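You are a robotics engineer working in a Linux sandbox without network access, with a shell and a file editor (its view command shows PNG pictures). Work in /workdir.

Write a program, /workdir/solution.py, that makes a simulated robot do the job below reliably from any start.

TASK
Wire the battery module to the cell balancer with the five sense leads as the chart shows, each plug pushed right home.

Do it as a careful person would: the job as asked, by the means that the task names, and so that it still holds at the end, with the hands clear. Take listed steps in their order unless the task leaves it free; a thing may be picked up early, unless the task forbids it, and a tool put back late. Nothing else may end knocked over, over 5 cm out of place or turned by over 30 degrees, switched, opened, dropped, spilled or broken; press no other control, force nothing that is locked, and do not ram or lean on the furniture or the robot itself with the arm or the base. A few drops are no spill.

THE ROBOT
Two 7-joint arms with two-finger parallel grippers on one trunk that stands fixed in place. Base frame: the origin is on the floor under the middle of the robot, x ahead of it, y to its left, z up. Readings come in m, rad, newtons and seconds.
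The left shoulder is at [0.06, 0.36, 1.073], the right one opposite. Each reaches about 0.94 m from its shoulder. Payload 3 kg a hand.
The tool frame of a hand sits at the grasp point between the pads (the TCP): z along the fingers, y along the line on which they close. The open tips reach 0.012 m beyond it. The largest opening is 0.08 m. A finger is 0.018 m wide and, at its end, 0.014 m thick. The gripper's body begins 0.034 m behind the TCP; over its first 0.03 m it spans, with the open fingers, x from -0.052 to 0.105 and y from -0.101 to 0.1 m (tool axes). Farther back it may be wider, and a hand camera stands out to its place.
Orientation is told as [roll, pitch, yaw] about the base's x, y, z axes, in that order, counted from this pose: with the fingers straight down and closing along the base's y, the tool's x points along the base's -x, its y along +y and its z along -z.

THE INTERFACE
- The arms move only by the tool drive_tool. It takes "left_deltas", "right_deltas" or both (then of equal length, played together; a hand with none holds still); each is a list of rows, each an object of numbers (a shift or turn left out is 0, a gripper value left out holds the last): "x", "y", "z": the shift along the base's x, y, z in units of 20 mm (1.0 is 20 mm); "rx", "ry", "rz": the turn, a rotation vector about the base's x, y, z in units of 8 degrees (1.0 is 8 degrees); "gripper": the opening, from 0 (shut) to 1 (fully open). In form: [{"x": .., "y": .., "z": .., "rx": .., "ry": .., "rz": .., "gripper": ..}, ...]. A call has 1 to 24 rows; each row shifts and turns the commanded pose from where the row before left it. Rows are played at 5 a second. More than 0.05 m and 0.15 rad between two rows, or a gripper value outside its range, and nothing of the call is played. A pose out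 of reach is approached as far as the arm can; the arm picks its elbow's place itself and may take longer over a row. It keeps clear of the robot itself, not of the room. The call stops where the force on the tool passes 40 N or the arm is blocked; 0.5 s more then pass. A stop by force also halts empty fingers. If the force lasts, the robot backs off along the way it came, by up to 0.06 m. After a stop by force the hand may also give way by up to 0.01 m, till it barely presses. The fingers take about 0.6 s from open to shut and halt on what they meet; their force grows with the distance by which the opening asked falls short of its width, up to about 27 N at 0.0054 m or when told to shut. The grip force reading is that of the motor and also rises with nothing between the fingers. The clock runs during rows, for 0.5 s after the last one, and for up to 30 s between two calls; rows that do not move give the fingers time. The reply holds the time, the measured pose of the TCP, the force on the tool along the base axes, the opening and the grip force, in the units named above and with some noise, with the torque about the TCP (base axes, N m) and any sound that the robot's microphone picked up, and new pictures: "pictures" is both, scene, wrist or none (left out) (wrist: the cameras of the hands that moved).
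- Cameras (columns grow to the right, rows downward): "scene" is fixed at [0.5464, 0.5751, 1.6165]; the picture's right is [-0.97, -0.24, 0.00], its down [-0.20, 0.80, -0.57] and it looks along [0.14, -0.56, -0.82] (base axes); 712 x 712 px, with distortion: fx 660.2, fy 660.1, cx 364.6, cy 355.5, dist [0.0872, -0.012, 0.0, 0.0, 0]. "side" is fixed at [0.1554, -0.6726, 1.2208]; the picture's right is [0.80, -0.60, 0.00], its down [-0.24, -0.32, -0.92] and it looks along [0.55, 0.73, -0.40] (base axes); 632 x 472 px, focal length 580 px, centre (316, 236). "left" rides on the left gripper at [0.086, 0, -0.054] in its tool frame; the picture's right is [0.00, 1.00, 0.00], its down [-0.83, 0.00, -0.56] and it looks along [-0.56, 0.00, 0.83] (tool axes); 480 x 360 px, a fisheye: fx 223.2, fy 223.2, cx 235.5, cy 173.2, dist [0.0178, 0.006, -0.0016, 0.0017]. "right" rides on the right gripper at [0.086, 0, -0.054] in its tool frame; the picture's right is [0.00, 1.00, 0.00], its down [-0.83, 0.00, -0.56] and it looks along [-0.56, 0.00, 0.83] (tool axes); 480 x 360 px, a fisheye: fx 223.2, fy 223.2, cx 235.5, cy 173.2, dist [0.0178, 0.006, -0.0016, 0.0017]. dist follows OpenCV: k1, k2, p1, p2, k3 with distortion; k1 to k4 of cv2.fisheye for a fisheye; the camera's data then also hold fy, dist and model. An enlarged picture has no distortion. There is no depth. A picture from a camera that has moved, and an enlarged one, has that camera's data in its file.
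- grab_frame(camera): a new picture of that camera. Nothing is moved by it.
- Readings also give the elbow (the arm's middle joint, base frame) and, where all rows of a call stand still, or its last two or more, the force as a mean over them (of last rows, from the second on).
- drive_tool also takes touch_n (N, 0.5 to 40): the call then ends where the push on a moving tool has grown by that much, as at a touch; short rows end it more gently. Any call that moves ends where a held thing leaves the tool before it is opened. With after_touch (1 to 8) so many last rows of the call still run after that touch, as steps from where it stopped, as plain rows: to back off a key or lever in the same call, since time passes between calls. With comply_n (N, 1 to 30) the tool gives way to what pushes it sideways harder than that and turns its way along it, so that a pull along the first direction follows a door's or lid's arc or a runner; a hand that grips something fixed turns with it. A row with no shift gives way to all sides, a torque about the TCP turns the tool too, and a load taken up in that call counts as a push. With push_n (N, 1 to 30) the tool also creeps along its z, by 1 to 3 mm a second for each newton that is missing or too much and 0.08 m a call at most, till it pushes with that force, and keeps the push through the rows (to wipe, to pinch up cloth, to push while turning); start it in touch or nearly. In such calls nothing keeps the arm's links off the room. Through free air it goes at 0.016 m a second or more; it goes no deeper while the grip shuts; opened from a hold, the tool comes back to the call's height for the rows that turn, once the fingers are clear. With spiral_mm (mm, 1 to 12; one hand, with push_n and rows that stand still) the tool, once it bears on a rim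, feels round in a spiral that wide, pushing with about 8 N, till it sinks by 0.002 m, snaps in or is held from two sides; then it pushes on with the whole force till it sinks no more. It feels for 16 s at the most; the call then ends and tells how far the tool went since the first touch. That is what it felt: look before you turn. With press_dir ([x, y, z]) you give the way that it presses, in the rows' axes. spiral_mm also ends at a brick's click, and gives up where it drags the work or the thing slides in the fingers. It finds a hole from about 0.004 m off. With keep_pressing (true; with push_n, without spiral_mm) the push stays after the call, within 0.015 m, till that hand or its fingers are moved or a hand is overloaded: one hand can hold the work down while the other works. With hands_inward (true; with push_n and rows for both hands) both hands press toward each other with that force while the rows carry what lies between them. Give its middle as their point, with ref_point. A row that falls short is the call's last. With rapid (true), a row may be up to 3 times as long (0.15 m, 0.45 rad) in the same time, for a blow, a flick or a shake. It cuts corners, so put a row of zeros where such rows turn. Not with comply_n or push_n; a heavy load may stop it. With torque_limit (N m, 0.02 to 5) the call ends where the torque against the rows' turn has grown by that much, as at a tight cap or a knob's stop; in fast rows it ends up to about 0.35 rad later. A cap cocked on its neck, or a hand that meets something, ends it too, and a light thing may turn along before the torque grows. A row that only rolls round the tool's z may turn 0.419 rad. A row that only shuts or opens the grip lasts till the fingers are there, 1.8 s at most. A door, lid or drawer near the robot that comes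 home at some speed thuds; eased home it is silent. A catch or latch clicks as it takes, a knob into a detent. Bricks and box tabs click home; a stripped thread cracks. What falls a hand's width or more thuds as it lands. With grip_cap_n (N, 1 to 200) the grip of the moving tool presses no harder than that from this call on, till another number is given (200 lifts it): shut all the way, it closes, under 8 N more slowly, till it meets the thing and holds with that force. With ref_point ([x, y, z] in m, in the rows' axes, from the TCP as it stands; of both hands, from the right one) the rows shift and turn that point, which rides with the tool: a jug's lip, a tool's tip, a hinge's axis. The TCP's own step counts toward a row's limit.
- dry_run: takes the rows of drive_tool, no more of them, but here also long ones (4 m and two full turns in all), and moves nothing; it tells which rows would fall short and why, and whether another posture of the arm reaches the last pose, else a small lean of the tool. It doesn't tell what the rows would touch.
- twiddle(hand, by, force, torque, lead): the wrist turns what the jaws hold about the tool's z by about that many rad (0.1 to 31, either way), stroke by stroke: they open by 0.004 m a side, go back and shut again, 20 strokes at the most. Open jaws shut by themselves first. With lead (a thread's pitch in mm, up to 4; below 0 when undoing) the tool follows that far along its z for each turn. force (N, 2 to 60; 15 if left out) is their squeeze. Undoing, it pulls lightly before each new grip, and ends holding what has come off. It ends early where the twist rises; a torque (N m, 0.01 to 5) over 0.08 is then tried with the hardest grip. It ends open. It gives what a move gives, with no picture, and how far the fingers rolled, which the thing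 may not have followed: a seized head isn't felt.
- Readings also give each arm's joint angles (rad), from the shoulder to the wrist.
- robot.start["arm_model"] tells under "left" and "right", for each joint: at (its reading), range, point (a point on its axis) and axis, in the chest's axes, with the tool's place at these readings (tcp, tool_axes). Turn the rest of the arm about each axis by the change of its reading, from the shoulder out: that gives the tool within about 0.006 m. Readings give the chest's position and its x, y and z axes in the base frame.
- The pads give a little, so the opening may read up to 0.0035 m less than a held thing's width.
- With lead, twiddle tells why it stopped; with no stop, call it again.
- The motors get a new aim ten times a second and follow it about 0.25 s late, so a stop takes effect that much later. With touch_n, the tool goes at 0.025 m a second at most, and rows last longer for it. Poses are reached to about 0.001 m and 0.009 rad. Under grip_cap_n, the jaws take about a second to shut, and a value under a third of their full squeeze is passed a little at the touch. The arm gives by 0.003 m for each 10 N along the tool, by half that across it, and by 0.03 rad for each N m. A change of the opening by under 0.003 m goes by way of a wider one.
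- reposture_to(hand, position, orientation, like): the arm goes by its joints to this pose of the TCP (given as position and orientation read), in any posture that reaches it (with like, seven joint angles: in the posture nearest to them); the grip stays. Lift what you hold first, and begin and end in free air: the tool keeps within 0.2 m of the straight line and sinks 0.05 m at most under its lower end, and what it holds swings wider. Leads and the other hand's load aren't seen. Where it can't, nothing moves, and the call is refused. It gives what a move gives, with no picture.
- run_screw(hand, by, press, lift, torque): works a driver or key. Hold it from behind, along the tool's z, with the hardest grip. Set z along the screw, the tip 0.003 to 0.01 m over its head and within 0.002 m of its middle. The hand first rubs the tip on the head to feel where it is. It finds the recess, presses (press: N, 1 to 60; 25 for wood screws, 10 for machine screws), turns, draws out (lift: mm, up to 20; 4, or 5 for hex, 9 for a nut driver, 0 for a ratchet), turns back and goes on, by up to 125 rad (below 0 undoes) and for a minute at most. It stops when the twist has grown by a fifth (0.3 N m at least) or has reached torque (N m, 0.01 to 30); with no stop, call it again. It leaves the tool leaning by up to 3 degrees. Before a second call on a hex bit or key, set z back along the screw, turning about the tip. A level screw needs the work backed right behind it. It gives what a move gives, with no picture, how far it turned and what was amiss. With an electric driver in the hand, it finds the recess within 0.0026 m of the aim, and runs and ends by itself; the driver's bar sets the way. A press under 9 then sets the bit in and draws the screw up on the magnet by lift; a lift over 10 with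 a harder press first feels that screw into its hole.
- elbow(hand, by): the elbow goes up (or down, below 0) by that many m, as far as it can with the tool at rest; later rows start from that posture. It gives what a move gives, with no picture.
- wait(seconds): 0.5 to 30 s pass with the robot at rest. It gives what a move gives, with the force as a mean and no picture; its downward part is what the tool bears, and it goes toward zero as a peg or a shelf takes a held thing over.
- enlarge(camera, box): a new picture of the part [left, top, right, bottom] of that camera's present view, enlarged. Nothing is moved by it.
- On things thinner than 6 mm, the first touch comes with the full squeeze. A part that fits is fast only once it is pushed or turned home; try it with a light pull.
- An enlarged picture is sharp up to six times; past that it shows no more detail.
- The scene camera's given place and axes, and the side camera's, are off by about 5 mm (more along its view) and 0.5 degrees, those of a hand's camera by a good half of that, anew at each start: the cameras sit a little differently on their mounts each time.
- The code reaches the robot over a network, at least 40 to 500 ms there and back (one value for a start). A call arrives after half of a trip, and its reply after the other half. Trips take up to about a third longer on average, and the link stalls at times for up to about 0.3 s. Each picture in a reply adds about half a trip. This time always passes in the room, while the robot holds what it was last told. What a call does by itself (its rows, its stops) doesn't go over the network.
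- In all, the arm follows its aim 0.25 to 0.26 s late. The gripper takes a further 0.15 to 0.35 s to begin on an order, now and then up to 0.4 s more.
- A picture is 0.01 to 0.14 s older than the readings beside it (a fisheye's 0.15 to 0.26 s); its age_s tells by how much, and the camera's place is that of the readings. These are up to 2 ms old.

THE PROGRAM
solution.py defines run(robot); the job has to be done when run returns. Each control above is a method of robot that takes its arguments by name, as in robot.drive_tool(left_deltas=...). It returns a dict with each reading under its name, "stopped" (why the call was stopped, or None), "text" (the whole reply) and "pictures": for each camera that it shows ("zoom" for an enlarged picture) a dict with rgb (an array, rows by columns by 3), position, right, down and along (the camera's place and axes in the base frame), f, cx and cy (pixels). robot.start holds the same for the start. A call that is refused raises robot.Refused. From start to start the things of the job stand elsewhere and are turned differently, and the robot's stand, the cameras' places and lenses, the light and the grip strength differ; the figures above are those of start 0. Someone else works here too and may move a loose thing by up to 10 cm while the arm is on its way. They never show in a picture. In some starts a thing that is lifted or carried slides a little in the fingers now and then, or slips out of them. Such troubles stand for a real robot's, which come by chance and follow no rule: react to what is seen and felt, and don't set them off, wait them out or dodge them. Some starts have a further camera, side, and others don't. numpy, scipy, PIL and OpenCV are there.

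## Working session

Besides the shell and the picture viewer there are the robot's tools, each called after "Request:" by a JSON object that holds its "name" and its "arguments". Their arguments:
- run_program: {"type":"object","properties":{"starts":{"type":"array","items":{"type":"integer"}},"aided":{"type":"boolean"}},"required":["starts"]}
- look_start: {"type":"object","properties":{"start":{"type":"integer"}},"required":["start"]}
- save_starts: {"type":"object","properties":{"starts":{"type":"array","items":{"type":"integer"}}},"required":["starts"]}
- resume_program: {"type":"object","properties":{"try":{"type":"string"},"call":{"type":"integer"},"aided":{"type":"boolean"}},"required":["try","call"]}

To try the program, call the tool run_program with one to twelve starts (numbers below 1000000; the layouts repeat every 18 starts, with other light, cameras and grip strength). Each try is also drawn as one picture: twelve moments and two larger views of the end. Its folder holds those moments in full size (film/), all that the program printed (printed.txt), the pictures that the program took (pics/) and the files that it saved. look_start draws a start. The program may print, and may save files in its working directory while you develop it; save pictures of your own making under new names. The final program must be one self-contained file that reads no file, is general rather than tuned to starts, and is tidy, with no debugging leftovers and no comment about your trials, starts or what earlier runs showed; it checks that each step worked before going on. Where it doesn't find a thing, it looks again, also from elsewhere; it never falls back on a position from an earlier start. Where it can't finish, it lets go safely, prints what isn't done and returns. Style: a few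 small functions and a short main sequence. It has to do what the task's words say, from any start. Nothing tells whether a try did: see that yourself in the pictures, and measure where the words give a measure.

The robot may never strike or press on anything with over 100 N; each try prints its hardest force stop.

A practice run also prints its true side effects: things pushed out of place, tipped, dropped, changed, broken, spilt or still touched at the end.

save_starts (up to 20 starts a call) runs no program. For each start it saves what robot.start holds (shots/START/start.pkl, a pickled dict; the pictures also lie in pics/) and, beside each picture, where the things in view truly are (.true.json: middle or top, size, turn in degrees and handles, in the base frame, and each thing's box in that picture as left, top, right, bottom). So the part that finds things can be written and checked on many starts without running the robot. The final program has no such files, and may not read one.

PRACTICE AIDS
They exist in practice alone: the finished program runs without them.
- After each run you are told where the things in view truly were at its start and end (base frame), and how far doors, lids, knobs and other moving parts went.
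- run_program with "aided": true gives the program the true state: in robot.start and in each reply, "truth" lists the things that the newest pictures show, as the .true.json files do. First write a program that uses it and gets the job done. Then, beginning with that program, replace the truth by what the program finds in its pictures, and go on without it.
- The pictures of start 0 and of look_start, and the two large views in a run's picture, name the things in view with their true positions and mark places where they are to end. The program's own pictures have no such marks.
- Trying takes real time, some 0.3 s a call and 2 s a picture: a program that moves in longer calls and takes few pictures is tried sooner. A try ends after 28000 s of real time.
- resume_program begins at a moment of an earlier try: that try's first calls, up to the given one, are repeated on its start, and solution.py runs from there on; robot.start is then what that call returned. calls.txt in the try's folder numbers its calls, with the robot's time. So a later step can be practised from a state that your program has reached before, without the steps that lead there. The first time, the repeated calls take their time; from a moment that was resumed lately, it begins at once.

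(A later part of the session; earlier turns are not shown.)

View /workdir/view/a.png

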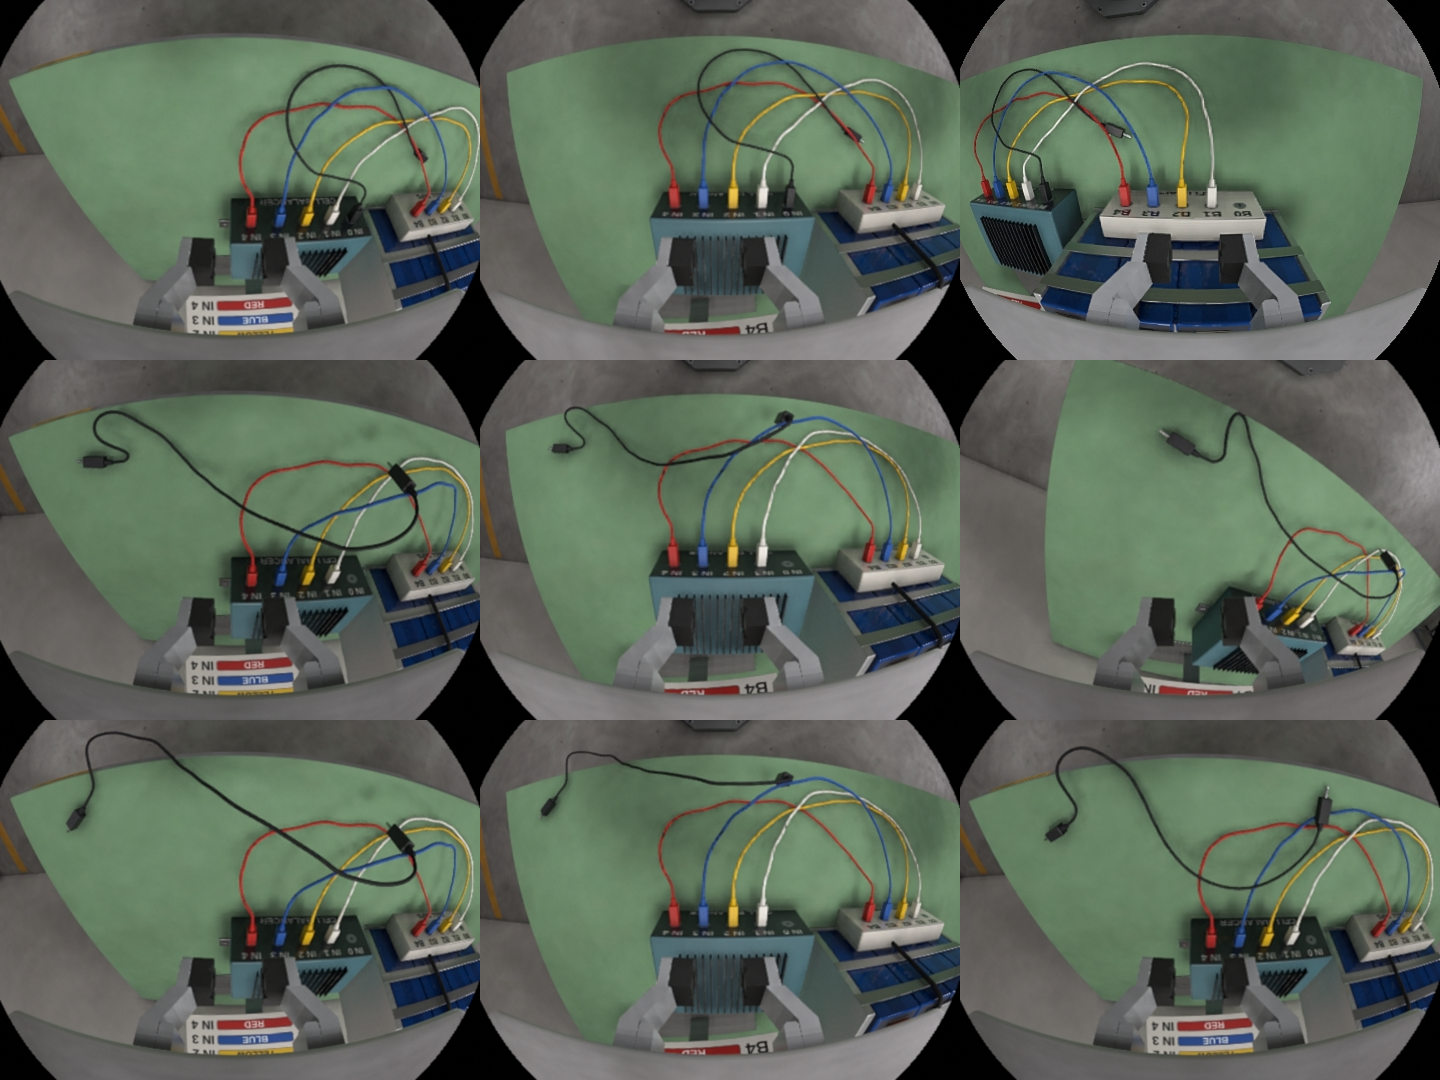

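```bash
cd /workdir; ls; wc -l src/*.py; cat src/e_act.py
```

```text
dev
mk.sh
pics
runs
shots
solution.py
src
src_v2
src_v3
src_v4
src_v5
src_v6
src_v7
start0
view
  251 src/a_base.py
   74 src/b_sockets.py
  242 src/c_plugs.py
  247 src/d_plan.py
  431 src/e_act.py
 1245 total
# ---------------------------------------------------------------- moving about

def raised(place, by):
    return place + [0, 0, by, 0, 0]


def pace(rig, bench, hand):
    """The length of a row: short from low down, where the loop of a plugged lead may have caught on the hand."""
    return 0.012 if bench.home and rig.place(hand)[2] < bench.top(hand) + 0.15 else 0.03


def travel(rig, bench, hand, goal, **options):
    """Go to a place over the leads, if need be by the lane before the devices; the other hand makes room."""
    lane, height = bench.front - 0.13, bench.top(hand) + 0.1
    start, end = rig.place(hand), np.array(goal)
    start[2], end[2] = max(start[2], height), max(end[2], height)
    route = [start, end]
    if min(clearance(at, OPENING, bench.solids()) for at in np.linspace(start, end, 12)[1:-1]) < 0.012:
        route[1:1] = [np.r_[min(at[0], lane), at[1:]] for at in route]
    other, (x, y, z, *angles) = OTHER[hand], rig.place(OTHER[hand])
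    if SIDE[hand] * (goal[1] - y) < 0.3:
        x, z = min(x, lane - 0.05), max(z, height + 0.08)
        rig.go(other, [x, y, z, *angles], [x, goal[1] - SIDE[hand] * 0.36, z, *angles], step=pace(rig, bench, other))
    rig.go(hand, *route, goal, step=pace(rig, bench, hand), **options)


def lookout(bench, hand, view=LOOKOUTS[0]):
    back, out, up, yaw, tilt = view
    return np.array([*bench.panel(SERVES[hand]).centre + [-back, SIDE[hand] * out, up], SIDE[hand] * yaw, tilt])


def unwind(rig, bench):
    """An arm whose shoulder has wound far round takes a new posture, high over the bench."""
    for hand in HANDS:
        if np.abs(rig.now[hand + '_joint angles'])[[0, 2]].mean() > 1.4:
            with suppress(Trouble, rig.robot.Refused):
                travel(rig, bench, hand, lookout(bench, hand) + [-0.09, 0, 0.14, 0, 0])
                rig.reposture(hand)


def survey(rig, bench):
    """Both hands look over their halves of the bench for loose plugs; from elsewhere too, if one is missing."""
    bench.views, sightings = [], []
    for view in LOOKOUTS:
        for hand in HANDS:
            if np.linalg.norm(rig.place(hand)[:3] - lookout(bench, hand, view)[:3]) > 0.01:
                with suppress(Trouble):
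                    travel(rig, bench, hand, lookout(bench, hand, view), rest=1)
        for hand in HANDS:
            pic = coloured(rig.look(hand))
            middle = np.array([bench.front - 0.06, pic['position'][1], bench.top(hand)])
            sightings += [(np.linalg.norm(plug.centre - pic['position']), plug)
                          for plug in find_plugs(pic, middle, (0.44, 0.7), bench.solids())]
            bench.views.append(pic)
        bench.loose = []
        for _, plug in sorted(sightings, key=lambda sighting: sighting[0]):
            if all(other.colour != plug.colour or np.linalg.norm(other.centre - plug.centre) > 0.03
                   for other in bench.loose):
                bench.loose.append(plug)
        bench.ends = open_ends(bench)
        if sum(plug.mismatch < 0.22 for plug in bench.ends.values()) + len(bench.home) == 10:
            break
    bench.last.update({socket: plug.centre for socket, plug in bench.ends.items()})


# ---------------------------------------------------------------- measuring the devices

def measure_panels(rig, bench, devices):
    """Each hand named views its device from three sides, which also tells how its camera is mounted.
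    Returns whether the views agree."""
    pics, mismatches = {hand: [] for hand in devices}, []
    for back, out, up, yaw, tilt in PANEL_VIEWS:
        rig.move({hand: [[*bench.panel(device).centre + [-back, SIDE[hand] * out, up], SIDE[hand] * yaw, tilt]]
                  for hand, device in devices.items()}, rest=2)
        for hand, device in devices.items():
            rig.error[hand] = np.zeros(6)
            pics[hand].append(rig.look(hand, bench.panel(device).sockets, 0.025))
    for hand, device in devices.items():
        bench.panels[hand, device], rig.error[hand], mismatch = fit_panel(pics[hand], device, bench.panel(device))
        mismatches.append(mismatch)
    return max(mismatches) < 1


def locate_devices(rig, bench):
    """Find and measure both rows of sockets. Where the right hand falls short, the left one helps out."""
    for x, y in (0.59, 0.12), (0.55, 0.25), (0.55, -0.02):
        rig.move({hand: [[x, y + SIDE[hand] * 0.2, 0.93, 0, 22]] for hand in HANDS}, rest=1, opening=OPENING)
        bench.panels = {(hand, device): find_panel(rig.look(hand), device) for hand, device in SERVES.items()}
        if not all(bench.panels.values()) or not measure_panels(rig, bench, SERVES):
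            continue
        if 'right' in hands_for(bench, 'balancer', 0):
            return
        rig.go('right', lookout(bench, 'right') - [0, 0.2, 0, 0, 0])
        if measure_panels(rig, bench, {'left': 'balancer'}):
            return
    raise Trouble('the sockets were not found')


def look_at_chart(rig, bench):
    x, y, z = bench.panel('balancer').centre
    for aside, up in (-0.03, 0.3), (-0.15, 0.34), (0.06, 0.38):
        travel(rig, bench, 'right', np.array([x - 0.16, y + aside, z + up, 0, 35]), rest=1)
        bench.chart = read_chart(rig.look('right', [x + 0.26, y, z + 0.11], 0.3))
        if bench.chart:
            return
    raise Trouble('the chart could not be read')


# ---------------------------------------------------------------- handling plugs

def check_held(rig, hand, widest=ASKEW):
    if not rig.holds_plug(hand, widest):
        raise Trouble('the plug is not in the fingers as it should be')


def look_closely(rig, bench, plug, grasp):
    """The plug as it is seen from two sides."""
    hand, above = grasp.hand, raised(grasp.place, 0.08)
    across = min((heading(above[3] + turn) for turn in (90, -90)), key=lambda way: way[0])
    pics = []
    for place in (above + [*0.06 * across + 0.03 * UP, 0, -8], above):
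        travel(rig, bench, hand, place, opening=grasp.opening, rest=2)
        pics.append(coloured(rig.look(hand, plug.centre, 0.06)))
    seen = pin_down(pics, plug, bench.top(hand), bench.solids())
    if seen is None:
        raise Trouble('the plug is no longer where it was')
    return seen


def grip_seated(rig, bench, grasp):
    """Close the hand on a plug in its socket. Tells whether it is there."""
    travel(rig, bench, grasp.hand, raised(grasp.place, 0.03), opening=grasp.opening, rest=1)
    rig.move({grasp.hand: [grasp.place]}, touch_n=6)
    rig.grip(grasp.hand, 0)
    return rig.holds_plug(grasp.hand)


def unplug(rig, bench, socket, grasp):
    if grip_seated(rig, bench, grasp):
        rig.go(grasp.hand, grasp.place - [*0.04 * heading(grasp.place[3]), 0, 0], step=0.005)
    bench.home.discard(socket)
    check_held(rig, grasp.hand)
    return grasp


def come_down(rig, hand, place):
    rig.move({hand: [place]}, touch_n=6)
    if rig.place(hand)[2] > place[2] + 0.004:
        raise Trouble('something lies under the fingers')


def take_hold(rig, hand, place, width):
    """Feel a plug's width before squeezing it. If a lead is caught beside it, let that out, and slide
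    the fingers down the plug's sides so that they push it away."""
    rig.settle(hand, raised(place, 0.018))
    come_down(rig, hand, place)
    for rise in 0.007, 0.02:
        rig.grip(hand, 0, force=4)
        if not 0.0008 < rig.width(hand) - width < 0.01:
            break
        rig.grip(hand, rig.width(hand) + 0.005)
        rig.go(hand, raised(place, rise))
        rig.grip(hand, width + 0.003)
        come_down(rig, hand, place)
    rig.grip(hand, 0)
    check_held(rig, hand)


def pick(rig, bench, socket, grasp, styles):
    """Take the plug meant for a socket and lift it. Returns the grasp as made."""
    if socket in bench.home:
        return unplug(rig, bench, socket, grasp)
    hand, plug = grasp.hand, bench.ends[socket]
    seen = look_closely(rig, bench, plug, grasp)
    if seen.cover > 0.06 and socket not in bench.covered:
        bench.covered.add(socket)
        raise Trouble('a lead lies over the plug')
    bench.covered.discard(socket)
    bench.loose = [other for other in bench.loose if other is not plug]
    grasp = next(grasps(bench, seen, hand, [grasp.style, *styles]), None)
    if grasp is None:
        raise Trouble('there is no room for the hand at the plug')
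    travel(rig, bench, hand, raised(grasp.place, 0.018), opening=grasp.opening, rest=1)
    take_hold(rig, hand, grasp.place, seen.width)
    rig.go(hand, raised(grasp.place, 0.02), grasp.place + [*0.06 * UP - 0.012 * heading(seen.yaw), 0, 0])
    check_held(rig, hand)
    turn = 180 * round(grasp.turn / 180)
    askew = min(abs(grasp.turn - turn), np.interp(rig.width(hand), [0.013, 0.0256, 0.031], [0, 34, 62]))
    return replace(grasp, turn=turn + np.copysign(askew, grasp.turn - turn))


def lay_down(rig, bench, hand, place):
    travel(rig, bench, hand, raised(place, 0.02))
    check_held(rig, hand)
    rig.move({hand: [raised(place, 0.0005)]}, touch_n=4)
    let_go(rig, hand)


def let_go(rig, hand):
    rig.grip(hand, np.clip(rig.width(hand) + 0.011, OPENING, 0.05))
    rig.move({hand: [raised(rig.place(hand), 0.05)]})


def put_down(rig, bench, hand):
    """Give way to a lead that pulls, lower whatever the hand still holds, away from the devices, and let go."""
    (x, y, z, yaw, tilt), pull = rig.place(hand), rig.now[hand + '_contact_force'][1]
    if abs(pull) > 5 and x < bench.front - 0.08:
        y += np.copysign(0.07, pull)
        rig.move({hand: [[x, y, z, yaw, tilt]]}, step=0.012)
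    if rig.holds_plug(hand, ASKEW):
        x = min(x, bench.front - 0.13)
        rig.move({hand: [[x, y, z, yaw, tilt], [x, y, bench.top(hand) + grasp_height(tilt), yaw, tilt]]}, touch_n=5)
    let_go(rig, hand)


def shift(rig, bench, socket, grasp):
    """Move a plug to a spot where it can be taken for plugging; tug the far one clear of its neighbours."""
    far = bench.ends.get(mate(socket))
    tug = 0.06 * bool(far and not near_devices(bench, far) and not direct_grasp(bench, far, mate(socket)))
    grasp = pick(rig, bench, socket, grasp, CARRYING)
    lay_down(rig, bench, grasp.hand, free_spot(bench, socket, grasp, far_end(bench, socket), tug))


def haul(rig, bench, socket, grasp):
    """Bring a plug into the open by the other end of its lead. One near the devices is drawn away from them;
    else, or if it stays out of sight, the whole lead is lifted and laid out anew."""
    grasp, far = pick(rig, bench, socket, grasp, CARRYING), far_end(bench, socket)
    if far[0] < bench.front - 0.12 or mate(socket) not in bench.ends and bench.tries[haul, socket] > 1:
        place, anchor = hoist_place(bench, grasp.hand)
        travel(rig, bench, grasp.hand, place, rest=15)
    else:
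        route, anchor = haul_route(bench, grasp, far)
        travel(rig, bench, grasp.hand, route[0])
        rig.go(grasp.hand, route[1], step=0.025)
    bench.loose = [other for other in bench.loose if other is not bench.ends.get(mate(socket))]
    lay_down(rig, bench, grasp.hand, free_spot(bench, socket, grasp, anchor))


def make_way(rig, bench, socket, grasp):
    """Take out a plug whose lead lies across another socket, and let the other plugs go in before it."""
    for other in bench.ends:
        bench.tries[plug_in, other] = 0
    shift(rig, bench, socket, grasp)


def look_in_hand(rig, bench, hand, socket):
    """Tip the held plug toward the mat before its socket and see how it lies in the fingers."""
    panel = bench.panel(socket[0], hand)
    travel(rig, bench, hand, np.array([*panel.socket(socket[1]) + [-0.14, 0, 0.05], panel.yaw, -12]), rest=1)
    check_held(rig, hand, STRAIGHT)
    place = rig.place(hand)
    usual = replace(usual_hold(place, 90 * (rig.width(hand) > 0.012)), colour=bench.chart[socket[1]])
    return place, held_plug(rig.look(hand, usual.centre, 0.04), usual)


def press(rig, hand, panel, **options):
    """Push the held plug toward the panel. Tells whether it has snapped in."""
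    rig.drive({hand: [{}] * (2 if options else 8)}, push_n=18, press_dir=heading(panel.yaw).tolist(), **options)
    return rig.heard('snap')


def insert(rig, hand, panel, number, hold):
    """Feel the pin into its socket and push it home; if it binds, let it straighten in a slack grip."""
    above = raised(socket_place(panel, number, 0.04, hold), 0.03)
    rig.go(hand, above, socket_place(panel, number, 0.028, hold), rest=1)
    check_held(rig, hand)
    rig.sounds.discard('snap')
    home = press(rig, hand, panel, spiral_mm=5)
    gap = (socket_place(panel, number, 0, hold) - rig.place(hand))[:3] @ heading(panel.yaw)
    if not home and gap < 0.0125:
        rig.grip(hand, 0, force=3)
        rig.move({hand: [socket_place(panel, number, gap - 0.001)]}, touch_n=20)
        rig.grip(hand, 0)
        home = press(rig, hand, panel, spiral_mm=2) or press(rig, hand, panel)
    if not home:
        rig.go(hand, rig.place(hand) - [*0.03 * heading(panel.yaw), 0, 0])
    return home


def plug_in(rig, bench, socket, grasp):
    hand, (device, number) = grasp.hand, socket
    grasp = pick(rig, bench, socket, grasp, PLUGGING)
    for _ in range(2):
        if insert(rig, hand, bench.panel(device, hand), number, look_in_hand(rig, bench, hand, socket)):
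            bench.home.add(socket)
            bench.last.pop(socket, None)
            return let_go(rig, hand)
    lay_down(rig, bench, hand, free_spot(bench, socket, grasp, far_end(bench, socket)))
    raise Trouble('the plug did not go home')


def gaps(rig, bench, device):
    """How much farther than the others each plug of a device stands out, as seen from straight above."""
    hand, found = hands_for(bench, device, 0)[0], {}
    panel = bench.panel(device, hand)
    with suppress(Trouble):
        travel(rig, bench, hand, np.array([*panel.centre + [-0.032, 0, 0.175], SIDE[hand] * 90, 0]), rest=2)
    pic = coloured(rig.look(hand, panel.sockets - [0.02, 0, 0], 0.04))
    pic['maps']['black'] = np.maximum(pic['maps']['black'], pic['maps']['white'])    # it glares from this side
    for number in (n for d, n in bench.home if d == device):
        seated = Plug(bench.chart[number], panel.socket(number) - BODY[0] / 2 * heading(panel.yaw), panel.yaw)
        seen = best_fit([pic], [replace(seated, roll=roll) for roll in (0, 60, -60)],
                        [0.005, 0.001, 0.0002, 1, 1, 20], bench.devices, worst=0.42)
        gap = (seated.centre - seen.centre) @ heading(panel.yaw) if seen else PIN
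        found[device, number] = gap + 0.0005 * (seated.colour == 'black') if gap > -0.004 else PIN
    usual = min(np.percentile(list(found.values()), 30), 0.003)
    return {socket: gap - usual for socket, gap in found.items()}


def doubtful_plugs(rig, bench, limit):
    devices = sorted({device for device, _ in bench.home})
    return [socket for device in devices for socket, gap in gaps(rig, bench, device).items() if gap > limit]


def press_again(rig, bench, socket, grasp):
    """Push a plug home once more, or note that it has come out."""
    if grip_seated(rig, bench, grasp):
        press(rig, grasp.hand, bench.panel(socket[0], grasp.hand))
    else:
        bench.home.discard(socket)
    let_go(rig, grasp.hand)


# ---------------------------------------------------------------- the job

def plugging_cost(bench, socket):
    """Leads with a plug between the devices or near them go first, before other leads come to lie over it;
    of a lead's two ends, the one that does not drag the other."""
    plug, side = bench.ends[socket], SIDE[SERVED_BY[socket[0]]]
    at = bench.panel(socket[0]).socket(socket[1])
    remote = [5 * SIDE[SERVED_BY[end[0]]] * (bench.ends[end].centre[1] - bench.middle) - 3 * bench.ends[end].centre[0]
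              for end in (socket, mate(socket)) if end in bench.ends]
    others = [other for place, other in bench.ends.items() if place[0] == socket[0] and place != socket]
    ring = np.array([[0.024 * x, 0.014 * y, -0.005] for x, y, _ in map(heading, range(0, 360, 5))])
    touched = sum(bench.shows(plug.colour, other.at(ring)).max() > 0.7 for other in others)
    fenced = sum(side * (other.centre[1] - at[1]) < 0.03 for other in others)
    taut = max(0, np.linalg.norm(far_end(bench, socket) - at + [0.06, 0, 0]) - (LEAD - 0.07))
    return 0.8 * min(remote) + 0.2 * remote[0] + 0.6 * touched + 0.6 * fenced + min(30 * taut, 3)


def near_devices(bench, plug):
    """Whether it is the devices, or the plugs in them, that keep a hand from taking a plug for plugging."""
    return clearance(np.array([*plug.at([-BEHIND, 0, 0.011]), plug.yaw, TILT]), OPENING, bench.solids(True)) < 0.006


def next_step(bench):
    """What to do now, as (action, socket, grasp), or None. Plugs near the devices are freed first. Then
    leads are plugged in whose ends both lie ready; what is covered or was tried before waits. A plug that
    cannot be got at in any other way is drawn out by its other end, even if that has to be unplugged."""
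    ends, steps = bench.ends, []
    direct = {socket: direct_grasp(bench, plug, socket) for socket, plug in ends.items()}
    carry = {socket: direct[socket] or any_grasp(bench, plug) for socket, plug in ends.items()}
    hemmed = {socket for socket, plug in ends.items() if not direct[socket] and near_devices(bench, plug)}
    for socket, plug in ends.items():
        far = mate(socket)
        if not carry[socket]:
            continue
        lost, x = far not in ends and far not in bench.home, far_end(bench, socket)[0]
        ready = far in bench.home or direct.get(far)
        if lost or far in hemmed and not carry[far]:
            choices = [(haul, 20 if lost and x < bench.front - 0.08 else x + 0.015)]
        elif not direct[socket]:
            choices = [(shift, plug.centre[0] if socket in hemmed else 12)]
        else:
            choices = [(shift, 15 if ready else 13)]
        if direct[socket]:
            choices.append((plug_in, plugging_cost(bench, socket) + (7 if ready else 30)))
        waits = max(ramp(plug.cover, 0.02, 0.1), socket in bench.covered)
        steps += [(cost + 10 * waits, action, socket, carry[socket]) for action, cost in choices]
    for socket in bench.home:
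        if any(lies_across(bench, socket, other) for other in ends if bench.tries[plug_in, other]):
            steps.append((0, make_way, socket, seated_grasp(bench, socket)))
        if mate(socket) not in bench.home:
            steps.append((30, haul, socket, seated_grasp(bench, socket)))
    return min(steps, key=lambda step: step[0] + 4 * bench.tries[step[1:3]])[1:] if steps else None


def attempt(rig, bench, action, socket, grasp):
    bench.tries[action, socket] += 1
    try:
        action(rig, bench, socket, grasp)
    except (Trouble, rig.robot.Refused):
        bench.failed[bench.chart[socket[1]], grasp.hand, grasp.style] += 1
        put_down(rig, bench, grasp.hand)
    unwind(rig, bench)


def wire_up(rig, bench):
    while len(bench.home) < 10 and sum(bench.tries.values()) < 60:
        if rig.heard('pop'):
            for socket in doubtful_plugs(rig, bench, 0.002):
                attempt(rig, bench, press_again, socket, seated_grasp(bench, socket))
        survey(rig, bench)
        step = next_step(bench)
        if step is None:
            return
        attempt(rig, bench, *step)


def check_and_mend(rig, bench):
    """Look at all plugs and see to those that may not be right home. Returns the sockets still in doubt."""
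    doubts = doubtful_plugs(rig, bench, 0.0007)
    for remedy in press_again, plug_in, shift, press_again:
        if not doubts:
            break
        for socket in doubts:
            attempt(rig, bench, remedy, socket, seated_grasp(bench, socket))
        wire_up(rig, bench)
        doubts = doubtful_plugs(rig, bench, 0.0013)
    return doubts


def stand_clear(rig):
    for hand in HANDS:
        let_go(rig, hand)
        rig.move({hand: [[0.55, *rig.place(hand)[1:3], 0, 0]]})


def run(robot):
    rig, bench, doubts = Rig(robot), Bench(), []
    try:
        locate_devices(rig, bench)
        look_at_chart(rig, bench)
        wire_up(rig, bench)
        doubts = check_and_mend(rig, bench)
    except (Trouble, robot.Refused) as trouble:
        print('Stopped:', trouble)
    stand_clear(rig)
    undone = [LABEL[device] + str(number) for device, number in product(SHAPES, range(5))
              if (device, number) not in bench.home or (device, number) in doubts]
    print('Not plugged right home: ' + ', '.join(undone) if undone else 'All five leads are plugged in.')
```

```bash
cd /workdir; cat src/d_plan.py
```

```text
# ---------------------------------------------------------------- what is known of the bench

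@dataclass
class Bench:
    """Each hand measures the panels that it serves, for each arm has small errors of its own."""
    panels: dict = field(default_factory=dict)      # (hand, device): Panel
    chart: list = field(default_factory=list)       # the colour for each socket number
    home: set = field(default_factory=set)          # (device, number) of the plugs that are in
    loose: list = field(default_factory=list)       # the plugs that were seen lying about
    ends: dict = field(default_factory=dict)        # (device, number): the loose plug meant for it
    last: dict = field(default_factory=dict)        # (device, number): where that plug was last seen
    covered: set = field(default_factory=set)       # (device, number) of the plugs seen under another lead
    views: list = field(default_factory=list)
    tries: Counter = field(default_factory=Counter)     # (action, socket): how often it was begun
    failed: Counter = field(default_factory=Counter)    # (colour, hand, style of grasp): how often it failed

    def panel(self, device, hand=None):
        return self.panels.get((hand, device)) or self.panels[SERVED_BY[device], device]

    def top(self, hand):
        return self.panel(SERVES[hand]).centre[2] - SOCKET_HEIGHT

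    @property
    def front(self):
        """The x of the panels' faces."""
        return min(self.panel(device).sockets[:, 0].min() for device in SHAPES)

    @property
    def middle(self):
        """The y halfway between the devices."""
        return np.mean([self.panel(device).centre[1] for device in SHAPES])

    @property
    def devices(self):
        return [Solid(self.panel(d).centre, self.panel(d).yaw, *box) for d in SHAPES for box in SHAPES[d]]

    def solids(self, columns=False):
        """The devices and the plugs that are in; as columns, these also fill the room under them."""
        low, high = (-0.043, -0.007, -0.05 if columns else -0.007), (0, 0.007, 0.007)
        return self.devices + [Solid(self.panel(d).socket(n), self.panel(d).yaw, low, high) for d, n in self.home]

    def shows(self, name, points):
        """How far each point on the bench was seen to have a lead's colour, or to be bare mat (0 to 1)."""
        return np.max([sample(pic, pic['maps'][name], points) for pic in self.views], 0)


# ---------------------------------------------------------------- planning

@dataclass
class Grasp:
    """A hand's place at a plug, and how far the hand is turned from the plug."""
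    hand: str
    place: np.ndarray
    opening: float
    turn: float
    style: tuple


@lru_cache
def hand_points(opening):
    """Points on the fingers and on the rest of the hand, in the tool's axes."""
    def skin(low, high, step):
        grid = np.stack(np.meshgrid(*(np.linspace(a, b, int((b - a) / step) + 2) for a, b in zip(low, high))), -1)
        return grid[((grid == low) | (grid == high)).any(-1)]

    finger = np.vstack([skin((-0.009, 0, -0.006), (0.009, 0.014, 0.012), 0.004),
                        skin((-0.01, 0, -0.034), (0.01, 0.024, -0.006), 0.008)]) + [0, opening / 2, 0]
    return np.vstack([finger, finger * [1, -1, 1], *(skin(*box, 0.012) for box in HAND_BOXES)])


def clearance(place, opening, solids):
    points = place[:3] + hand_points(opening) @ (frame(*place[3:]) @ DOWN).T
    return min((solid.distance(points).min() for solid in solids), default=1.0)


def in_reach(hand, place, spare=0.01):
    """Whether the arm gets there without being stretched straight or winding its wrist to the stop."""
    fingers = frame(*place[3:]) @ -UP
    arm = place[:3] - 0.21 * fingers - SHOULDER * [1, SIDE[hand], 1]
    along = arm @ fingers
    stretch = np.hypot(np.linalg.norm(arm - along * fingers) - 0.088, along)
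    wrist = SIDE[hand] * (place[3] - np.degrees(np.arctan2(arm[1], arm[0])))
    return stretch < 0.72 - spare and -170 < wrist < 143 - place[4] / 2


def usual_hold(place, roll=0):
    """The plug as it should lie in the fingers of a hand at that place."""
    at_tcp = Plug('', place[:3], place[3], place[4] - TILT, roll)
    return replace(at_tcp, centre=at_tcp.at([BEHIND, 0, BODY[2] / 2 - grasp_height(TILT)]))


def socket_place(panel, number, gap, hold=None):
    """The hand's place with the plug's pin on the socket's axis and its body this far from the panel.

    hold is a place of the hand and the plug as it was seen in the fingers there.
    """
    place, plug = hold or (np.zeros(5), usual_hold(np.zeros(5)))
    tilt = np.clip(place[4] - plug.rise, 9, 26)
    pin = (plug.at([BODY[0] / 2 + PIN, 0, 0]) - place[:3]) @ frame(*place[3:])
    tcp = panel.socket(number) - (gap - PIN) * heading(panel.yaw) - frame(panel.yaw, tilt) @ pin
    return np.array([*tcp, panel.yaw, tilt])


def grasp_height(tilt):
    """The TCP's height over the bench when the fingertips leave their gap."""
    return TIP_GAP + np.array([0.012, 0.009]) @ abs(heading(tilt)[:2])


def grasps(bench, plug, hand, styles):
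    """The ways, of those styles (twist, tilt, shift), in which the hand can come down on the plug."""
    fixed = bench.solids(columns=True)
    others = [Solid(other.centre, other.yaw, (-0.026, -0.006, -0.05), (0.024, 0.006, 0.007))
              for other in bench.loose if 0.011 < np.linalg.norm(other.centre - plug.centre) < 0.15]
    for style in sorted(styles, key=lambda style: bench.failed[plug.colour, hand, style]):
        twist, tilt, shift = style
        turn = 180 * round(twist / 180)
        level, askew, _ = abs(heading(twist - turn))
        cornerwise = askew > 0.6
        opening = round(min((plug.width + 0.024 * askew) / level + 0.01, 0.05), 3)
        yaw = plug.yaw + twist
        tcp = plug.at([shift, 0, grasp_height(tilt) - BODY[2] / 2])
        tcp += np.tan(np.radians(tilt)) * 0.01 * (heading(plug.yaw + turn) - heading(yaw))
        tilt = np.clip(tilt + np.clip(plug.rise, -10, 10) * heading(twist)[0], -42, 28)
        height = max(tcp[2] - 0.003, bench.top(hand) + grasp_height(tilt)) - 0.002 * cornerwise
        place = np.array([*tcp[:2], height, wrap(yaw), tilt])
        if (in_reach(hand, place) and clearance(place, opening, fixed) > 0.004
                and clearance(place, opening, others) > 0):
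            yield Grasp(hand, place, opening, twist, style)


def hands_for(bench, device, number):
    """The hands that can work at a socket."""
    return [hand for hand in (SERVED_BY[device], OTHER[SERVED_BY[device]]) if (hand, device) in bench.panels
            and in_reach(hand, socket_place(bench.panel(device), number, 0), 0.025)]


def direct_grasp(bench, plug, socket):
    """A grasp from which the plug can go straight into its socket, or None."""
    return next((grasp for hand in hands_for(bench, *socket) for grasp in grasps(bench, plug, hand, PLUGGING)), None)


def seated_grasp(bench, socket):
    """The grasp of a plug that is in its socket."""
    hand = hands_for(bench, *socket)[0]
    return Grasp(hand, socket_place(bench.panel(socket[0], hand), socket[1], 0.002), OPENING + 0.002, 0, PLUGGING[0])


def any_grasp(bench, plug):
    """A grasp that is good for carrying, or None."""
    hands = sorted(HANDS, key=lambda hand: -SIDE[hand] * plug.centre[1])
    return next((grasp for hand in hands for grasp in grasps(bench, plug, hand, CARRYING)), None)


def open_ends(bench):
    """The loose plug meant for each empty socket, as far as it has been seen."""
    ends = {}
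    for number, colour in enumerate(bench.chart):
        empty = [(device, number) for device in SHAPES if (device, number) not in bench.home]
        plugs = sorted((plug for plug in bench.loose if plug.colour == colour), key=lambda plug: plug.mismatch)
        plugs = sorted(plugs[:len(empty)], key=lambda plug: -plug.centre[1])
        if len(plugs) == 1 and plugs[0].centre[1] < bench.middle:
            empty.reverse()
        ends.update(zip(empty, plugs))
    return ends


def mate(socket):
    """The socket for the other end of the lead."""
    return SERVES[OTHER[SERVED_BY[socket[0]]]], socket[1]


def far_end(bench, socket):
    """Where the other end of a socket's lead is. One that was never seen is taken to lie under its socket."""
    device, number = mate(socket)
    at = bench.panel(device).socket(number)
    if (device, number) in bench.home:
        return at - [0.06, 0, 0]
    return bench.last.get((device, number), at - [0.015, 0, SOCKET_HEIGHT])


def lies_across(bench, socket, other):
    """Whether the lead from one socket is seen on both sides of another one, close before their panel."""
    pic = bench.views[HANDS.index(SERVED_BY[other[0]])]
    strips = np.array([[[-0.004, y, z / 1000] for z in range(-16, 14)] for y in (-0.013, 0.013)])
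    share = sample(pic, pic['maps'][bench.chart[socket[1]]], bench.panel(other[0]).socket(other[1]) + strips)
    return socket[0] == other[0] and min(share.max(1) - np.median(share, 1)) > 0.6


def distance_to_line(point, a, b):
    share = np.clip((point - a)[:2] @ (b - a)[:2] / ((b - a)[:2] @ (b - a)[:2] + 1e-9), 0, 1)
    return np.linalg.norm((a + share * (b - a) - point)[:2])


def free_spot(bench, socket, grasp, anchor, tug=0.0):
    """A place for the hand at which the held plug comes to lie on bare mat, ready to be plugged in, with its
    lead stretched out from the anchor (which is drawn along by tug) and not across other plugs."""
    hand, (_, tilt, shift), spots = grasp.hand, grasp.style, []
    span, longest = (0.4, 0.45) if mate(socket) in bench.home else (LEAD - 0.01 + tug, LEAD + 0.15)
    patch = np.stack(np.mgrid[-0.04:0.031:0.005, -0.03:0.031:0.004, 0:1], -1).reshape(-1, 3) * [1, 1, 0]
    weight = np.exp(-(patch[:, 0] / 0.025) ** 2 - (patch[:, 1] / 0.015) ** 2)
    for out, aside, turn in product(np.arange(0.124, 0.21, 0.008), np.arange(0.2, longest, 0.015), (0, 20, 40)):
        centre = np.array([bench.front - out, anchor[1] + SIDE[SERVED_BY[socket[0]]] * aside, bench.top(hand)])
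        chord = np.degrees(np.arctan2(*(centre - anchor)[1::-1]))
        plug = Plug('', centre + BODY[2] / 2 * UP, np.sign(chord) * (min(abs(chord), 95) - turn))
        place = np.array([*plug.at([shift, 0, grasp_height(tilt) - BODY[2] / 2]), wrap(plug.yaw + grasp.turn), tilt])
        if in_reach(hand, place):
            clutter = 1 - np.average(bench.shows('mat', plug.at(patch - BODY[2] / 2 * UP)), weights=weight)
            off_bench = 1 - bench.shows('mat', centre - [0.05, 0, 0] + patch * [0.1, 2, 0]).max()
            crowding = sum(max(0, 0.06 - np.linalg.norm(other.centre - centre))
                           + max(0, 0.02 - distance_to_line(other.centre, centre, anchor)) for other in bench.loose)
            slack = span - np.linalg.norm(centre - anchor)
            cost = 3 * clutter + 2 * off_bench + 30 * crowding + max(15 * slack, -8 * slack) + turn / 80
            spots.append((cost, plug, place))
    hands = hands_for(bench, *socket)
    for _, plug, place in sorted(spots, key=lambda spot: spot[0]):
        later = (again for hand in hands for again in grasps(bench, plug, hand, PLUGGING[:1]))
        if (clearance(place, OPENING, bench.solids()) > 0.005
                and any(in_reach(again.hand, again.place, 0.025) for again in later)):
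            return place
    raise Trouble('there is no place to lay the plug')


def haul_route(bench, grasp, far):
    """Places, high over the bench, that draw the far plug away from the devices; and where it then lies."""
    side, goal = np.sign(grasp.place[1] - far[1]), min(bench.front - (0.14 if bench.home else 0.1), far[0] - 0.03)
    for span in np.arange(0.22, 0.45, 0.03):
        end, x = far[:2].copy(), bench.front - 0.22
        tcp = np.array([x, end[1] + side * np.sqrt(max(span ** 2 - (end[0] - x) ** 2, 0))])
        route = [tcp.copy()]
        while end[0] > goal:
            tcp[1] += side * 0.005
            end = tcp + (end - tcp) * min(1, span / np.linalg.norm(end - tcp))
        height = bench.top(grasp.hand) + np.sqrt((LEAD - 0.03) ** 2 - span ** 2)
        route = [np.array([*at, height, wrap(side * 70 + grasp.turn), min(grasp.place[4], 0)]) for at in route + [tcp]]
        if all(in_reach(grasp.hand, place, 0.025) for place in route):
            return route, np.array([*end, far[2]])
    raise Trouble('the lead cannot be drawn out')


def hoist_place(bench, hand):
    """A place at which the whole lead hangs free over the bench, and where its far plug then comes down."""
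    for aside in np.arange(-0.1, 0.3, 0.02):
        foot = np.array([bench.front - 0.15, bench.middle + SIDE[hand] * aside, bench.top(hand)])
        place = np.array([*foot + [0.03, 0, LEAD + 0.05], 0, 50])
        if in_reach(hand, place, 0.025):
            return place, foot
    raise Trouble('the lead cannot be lifted clear')
```

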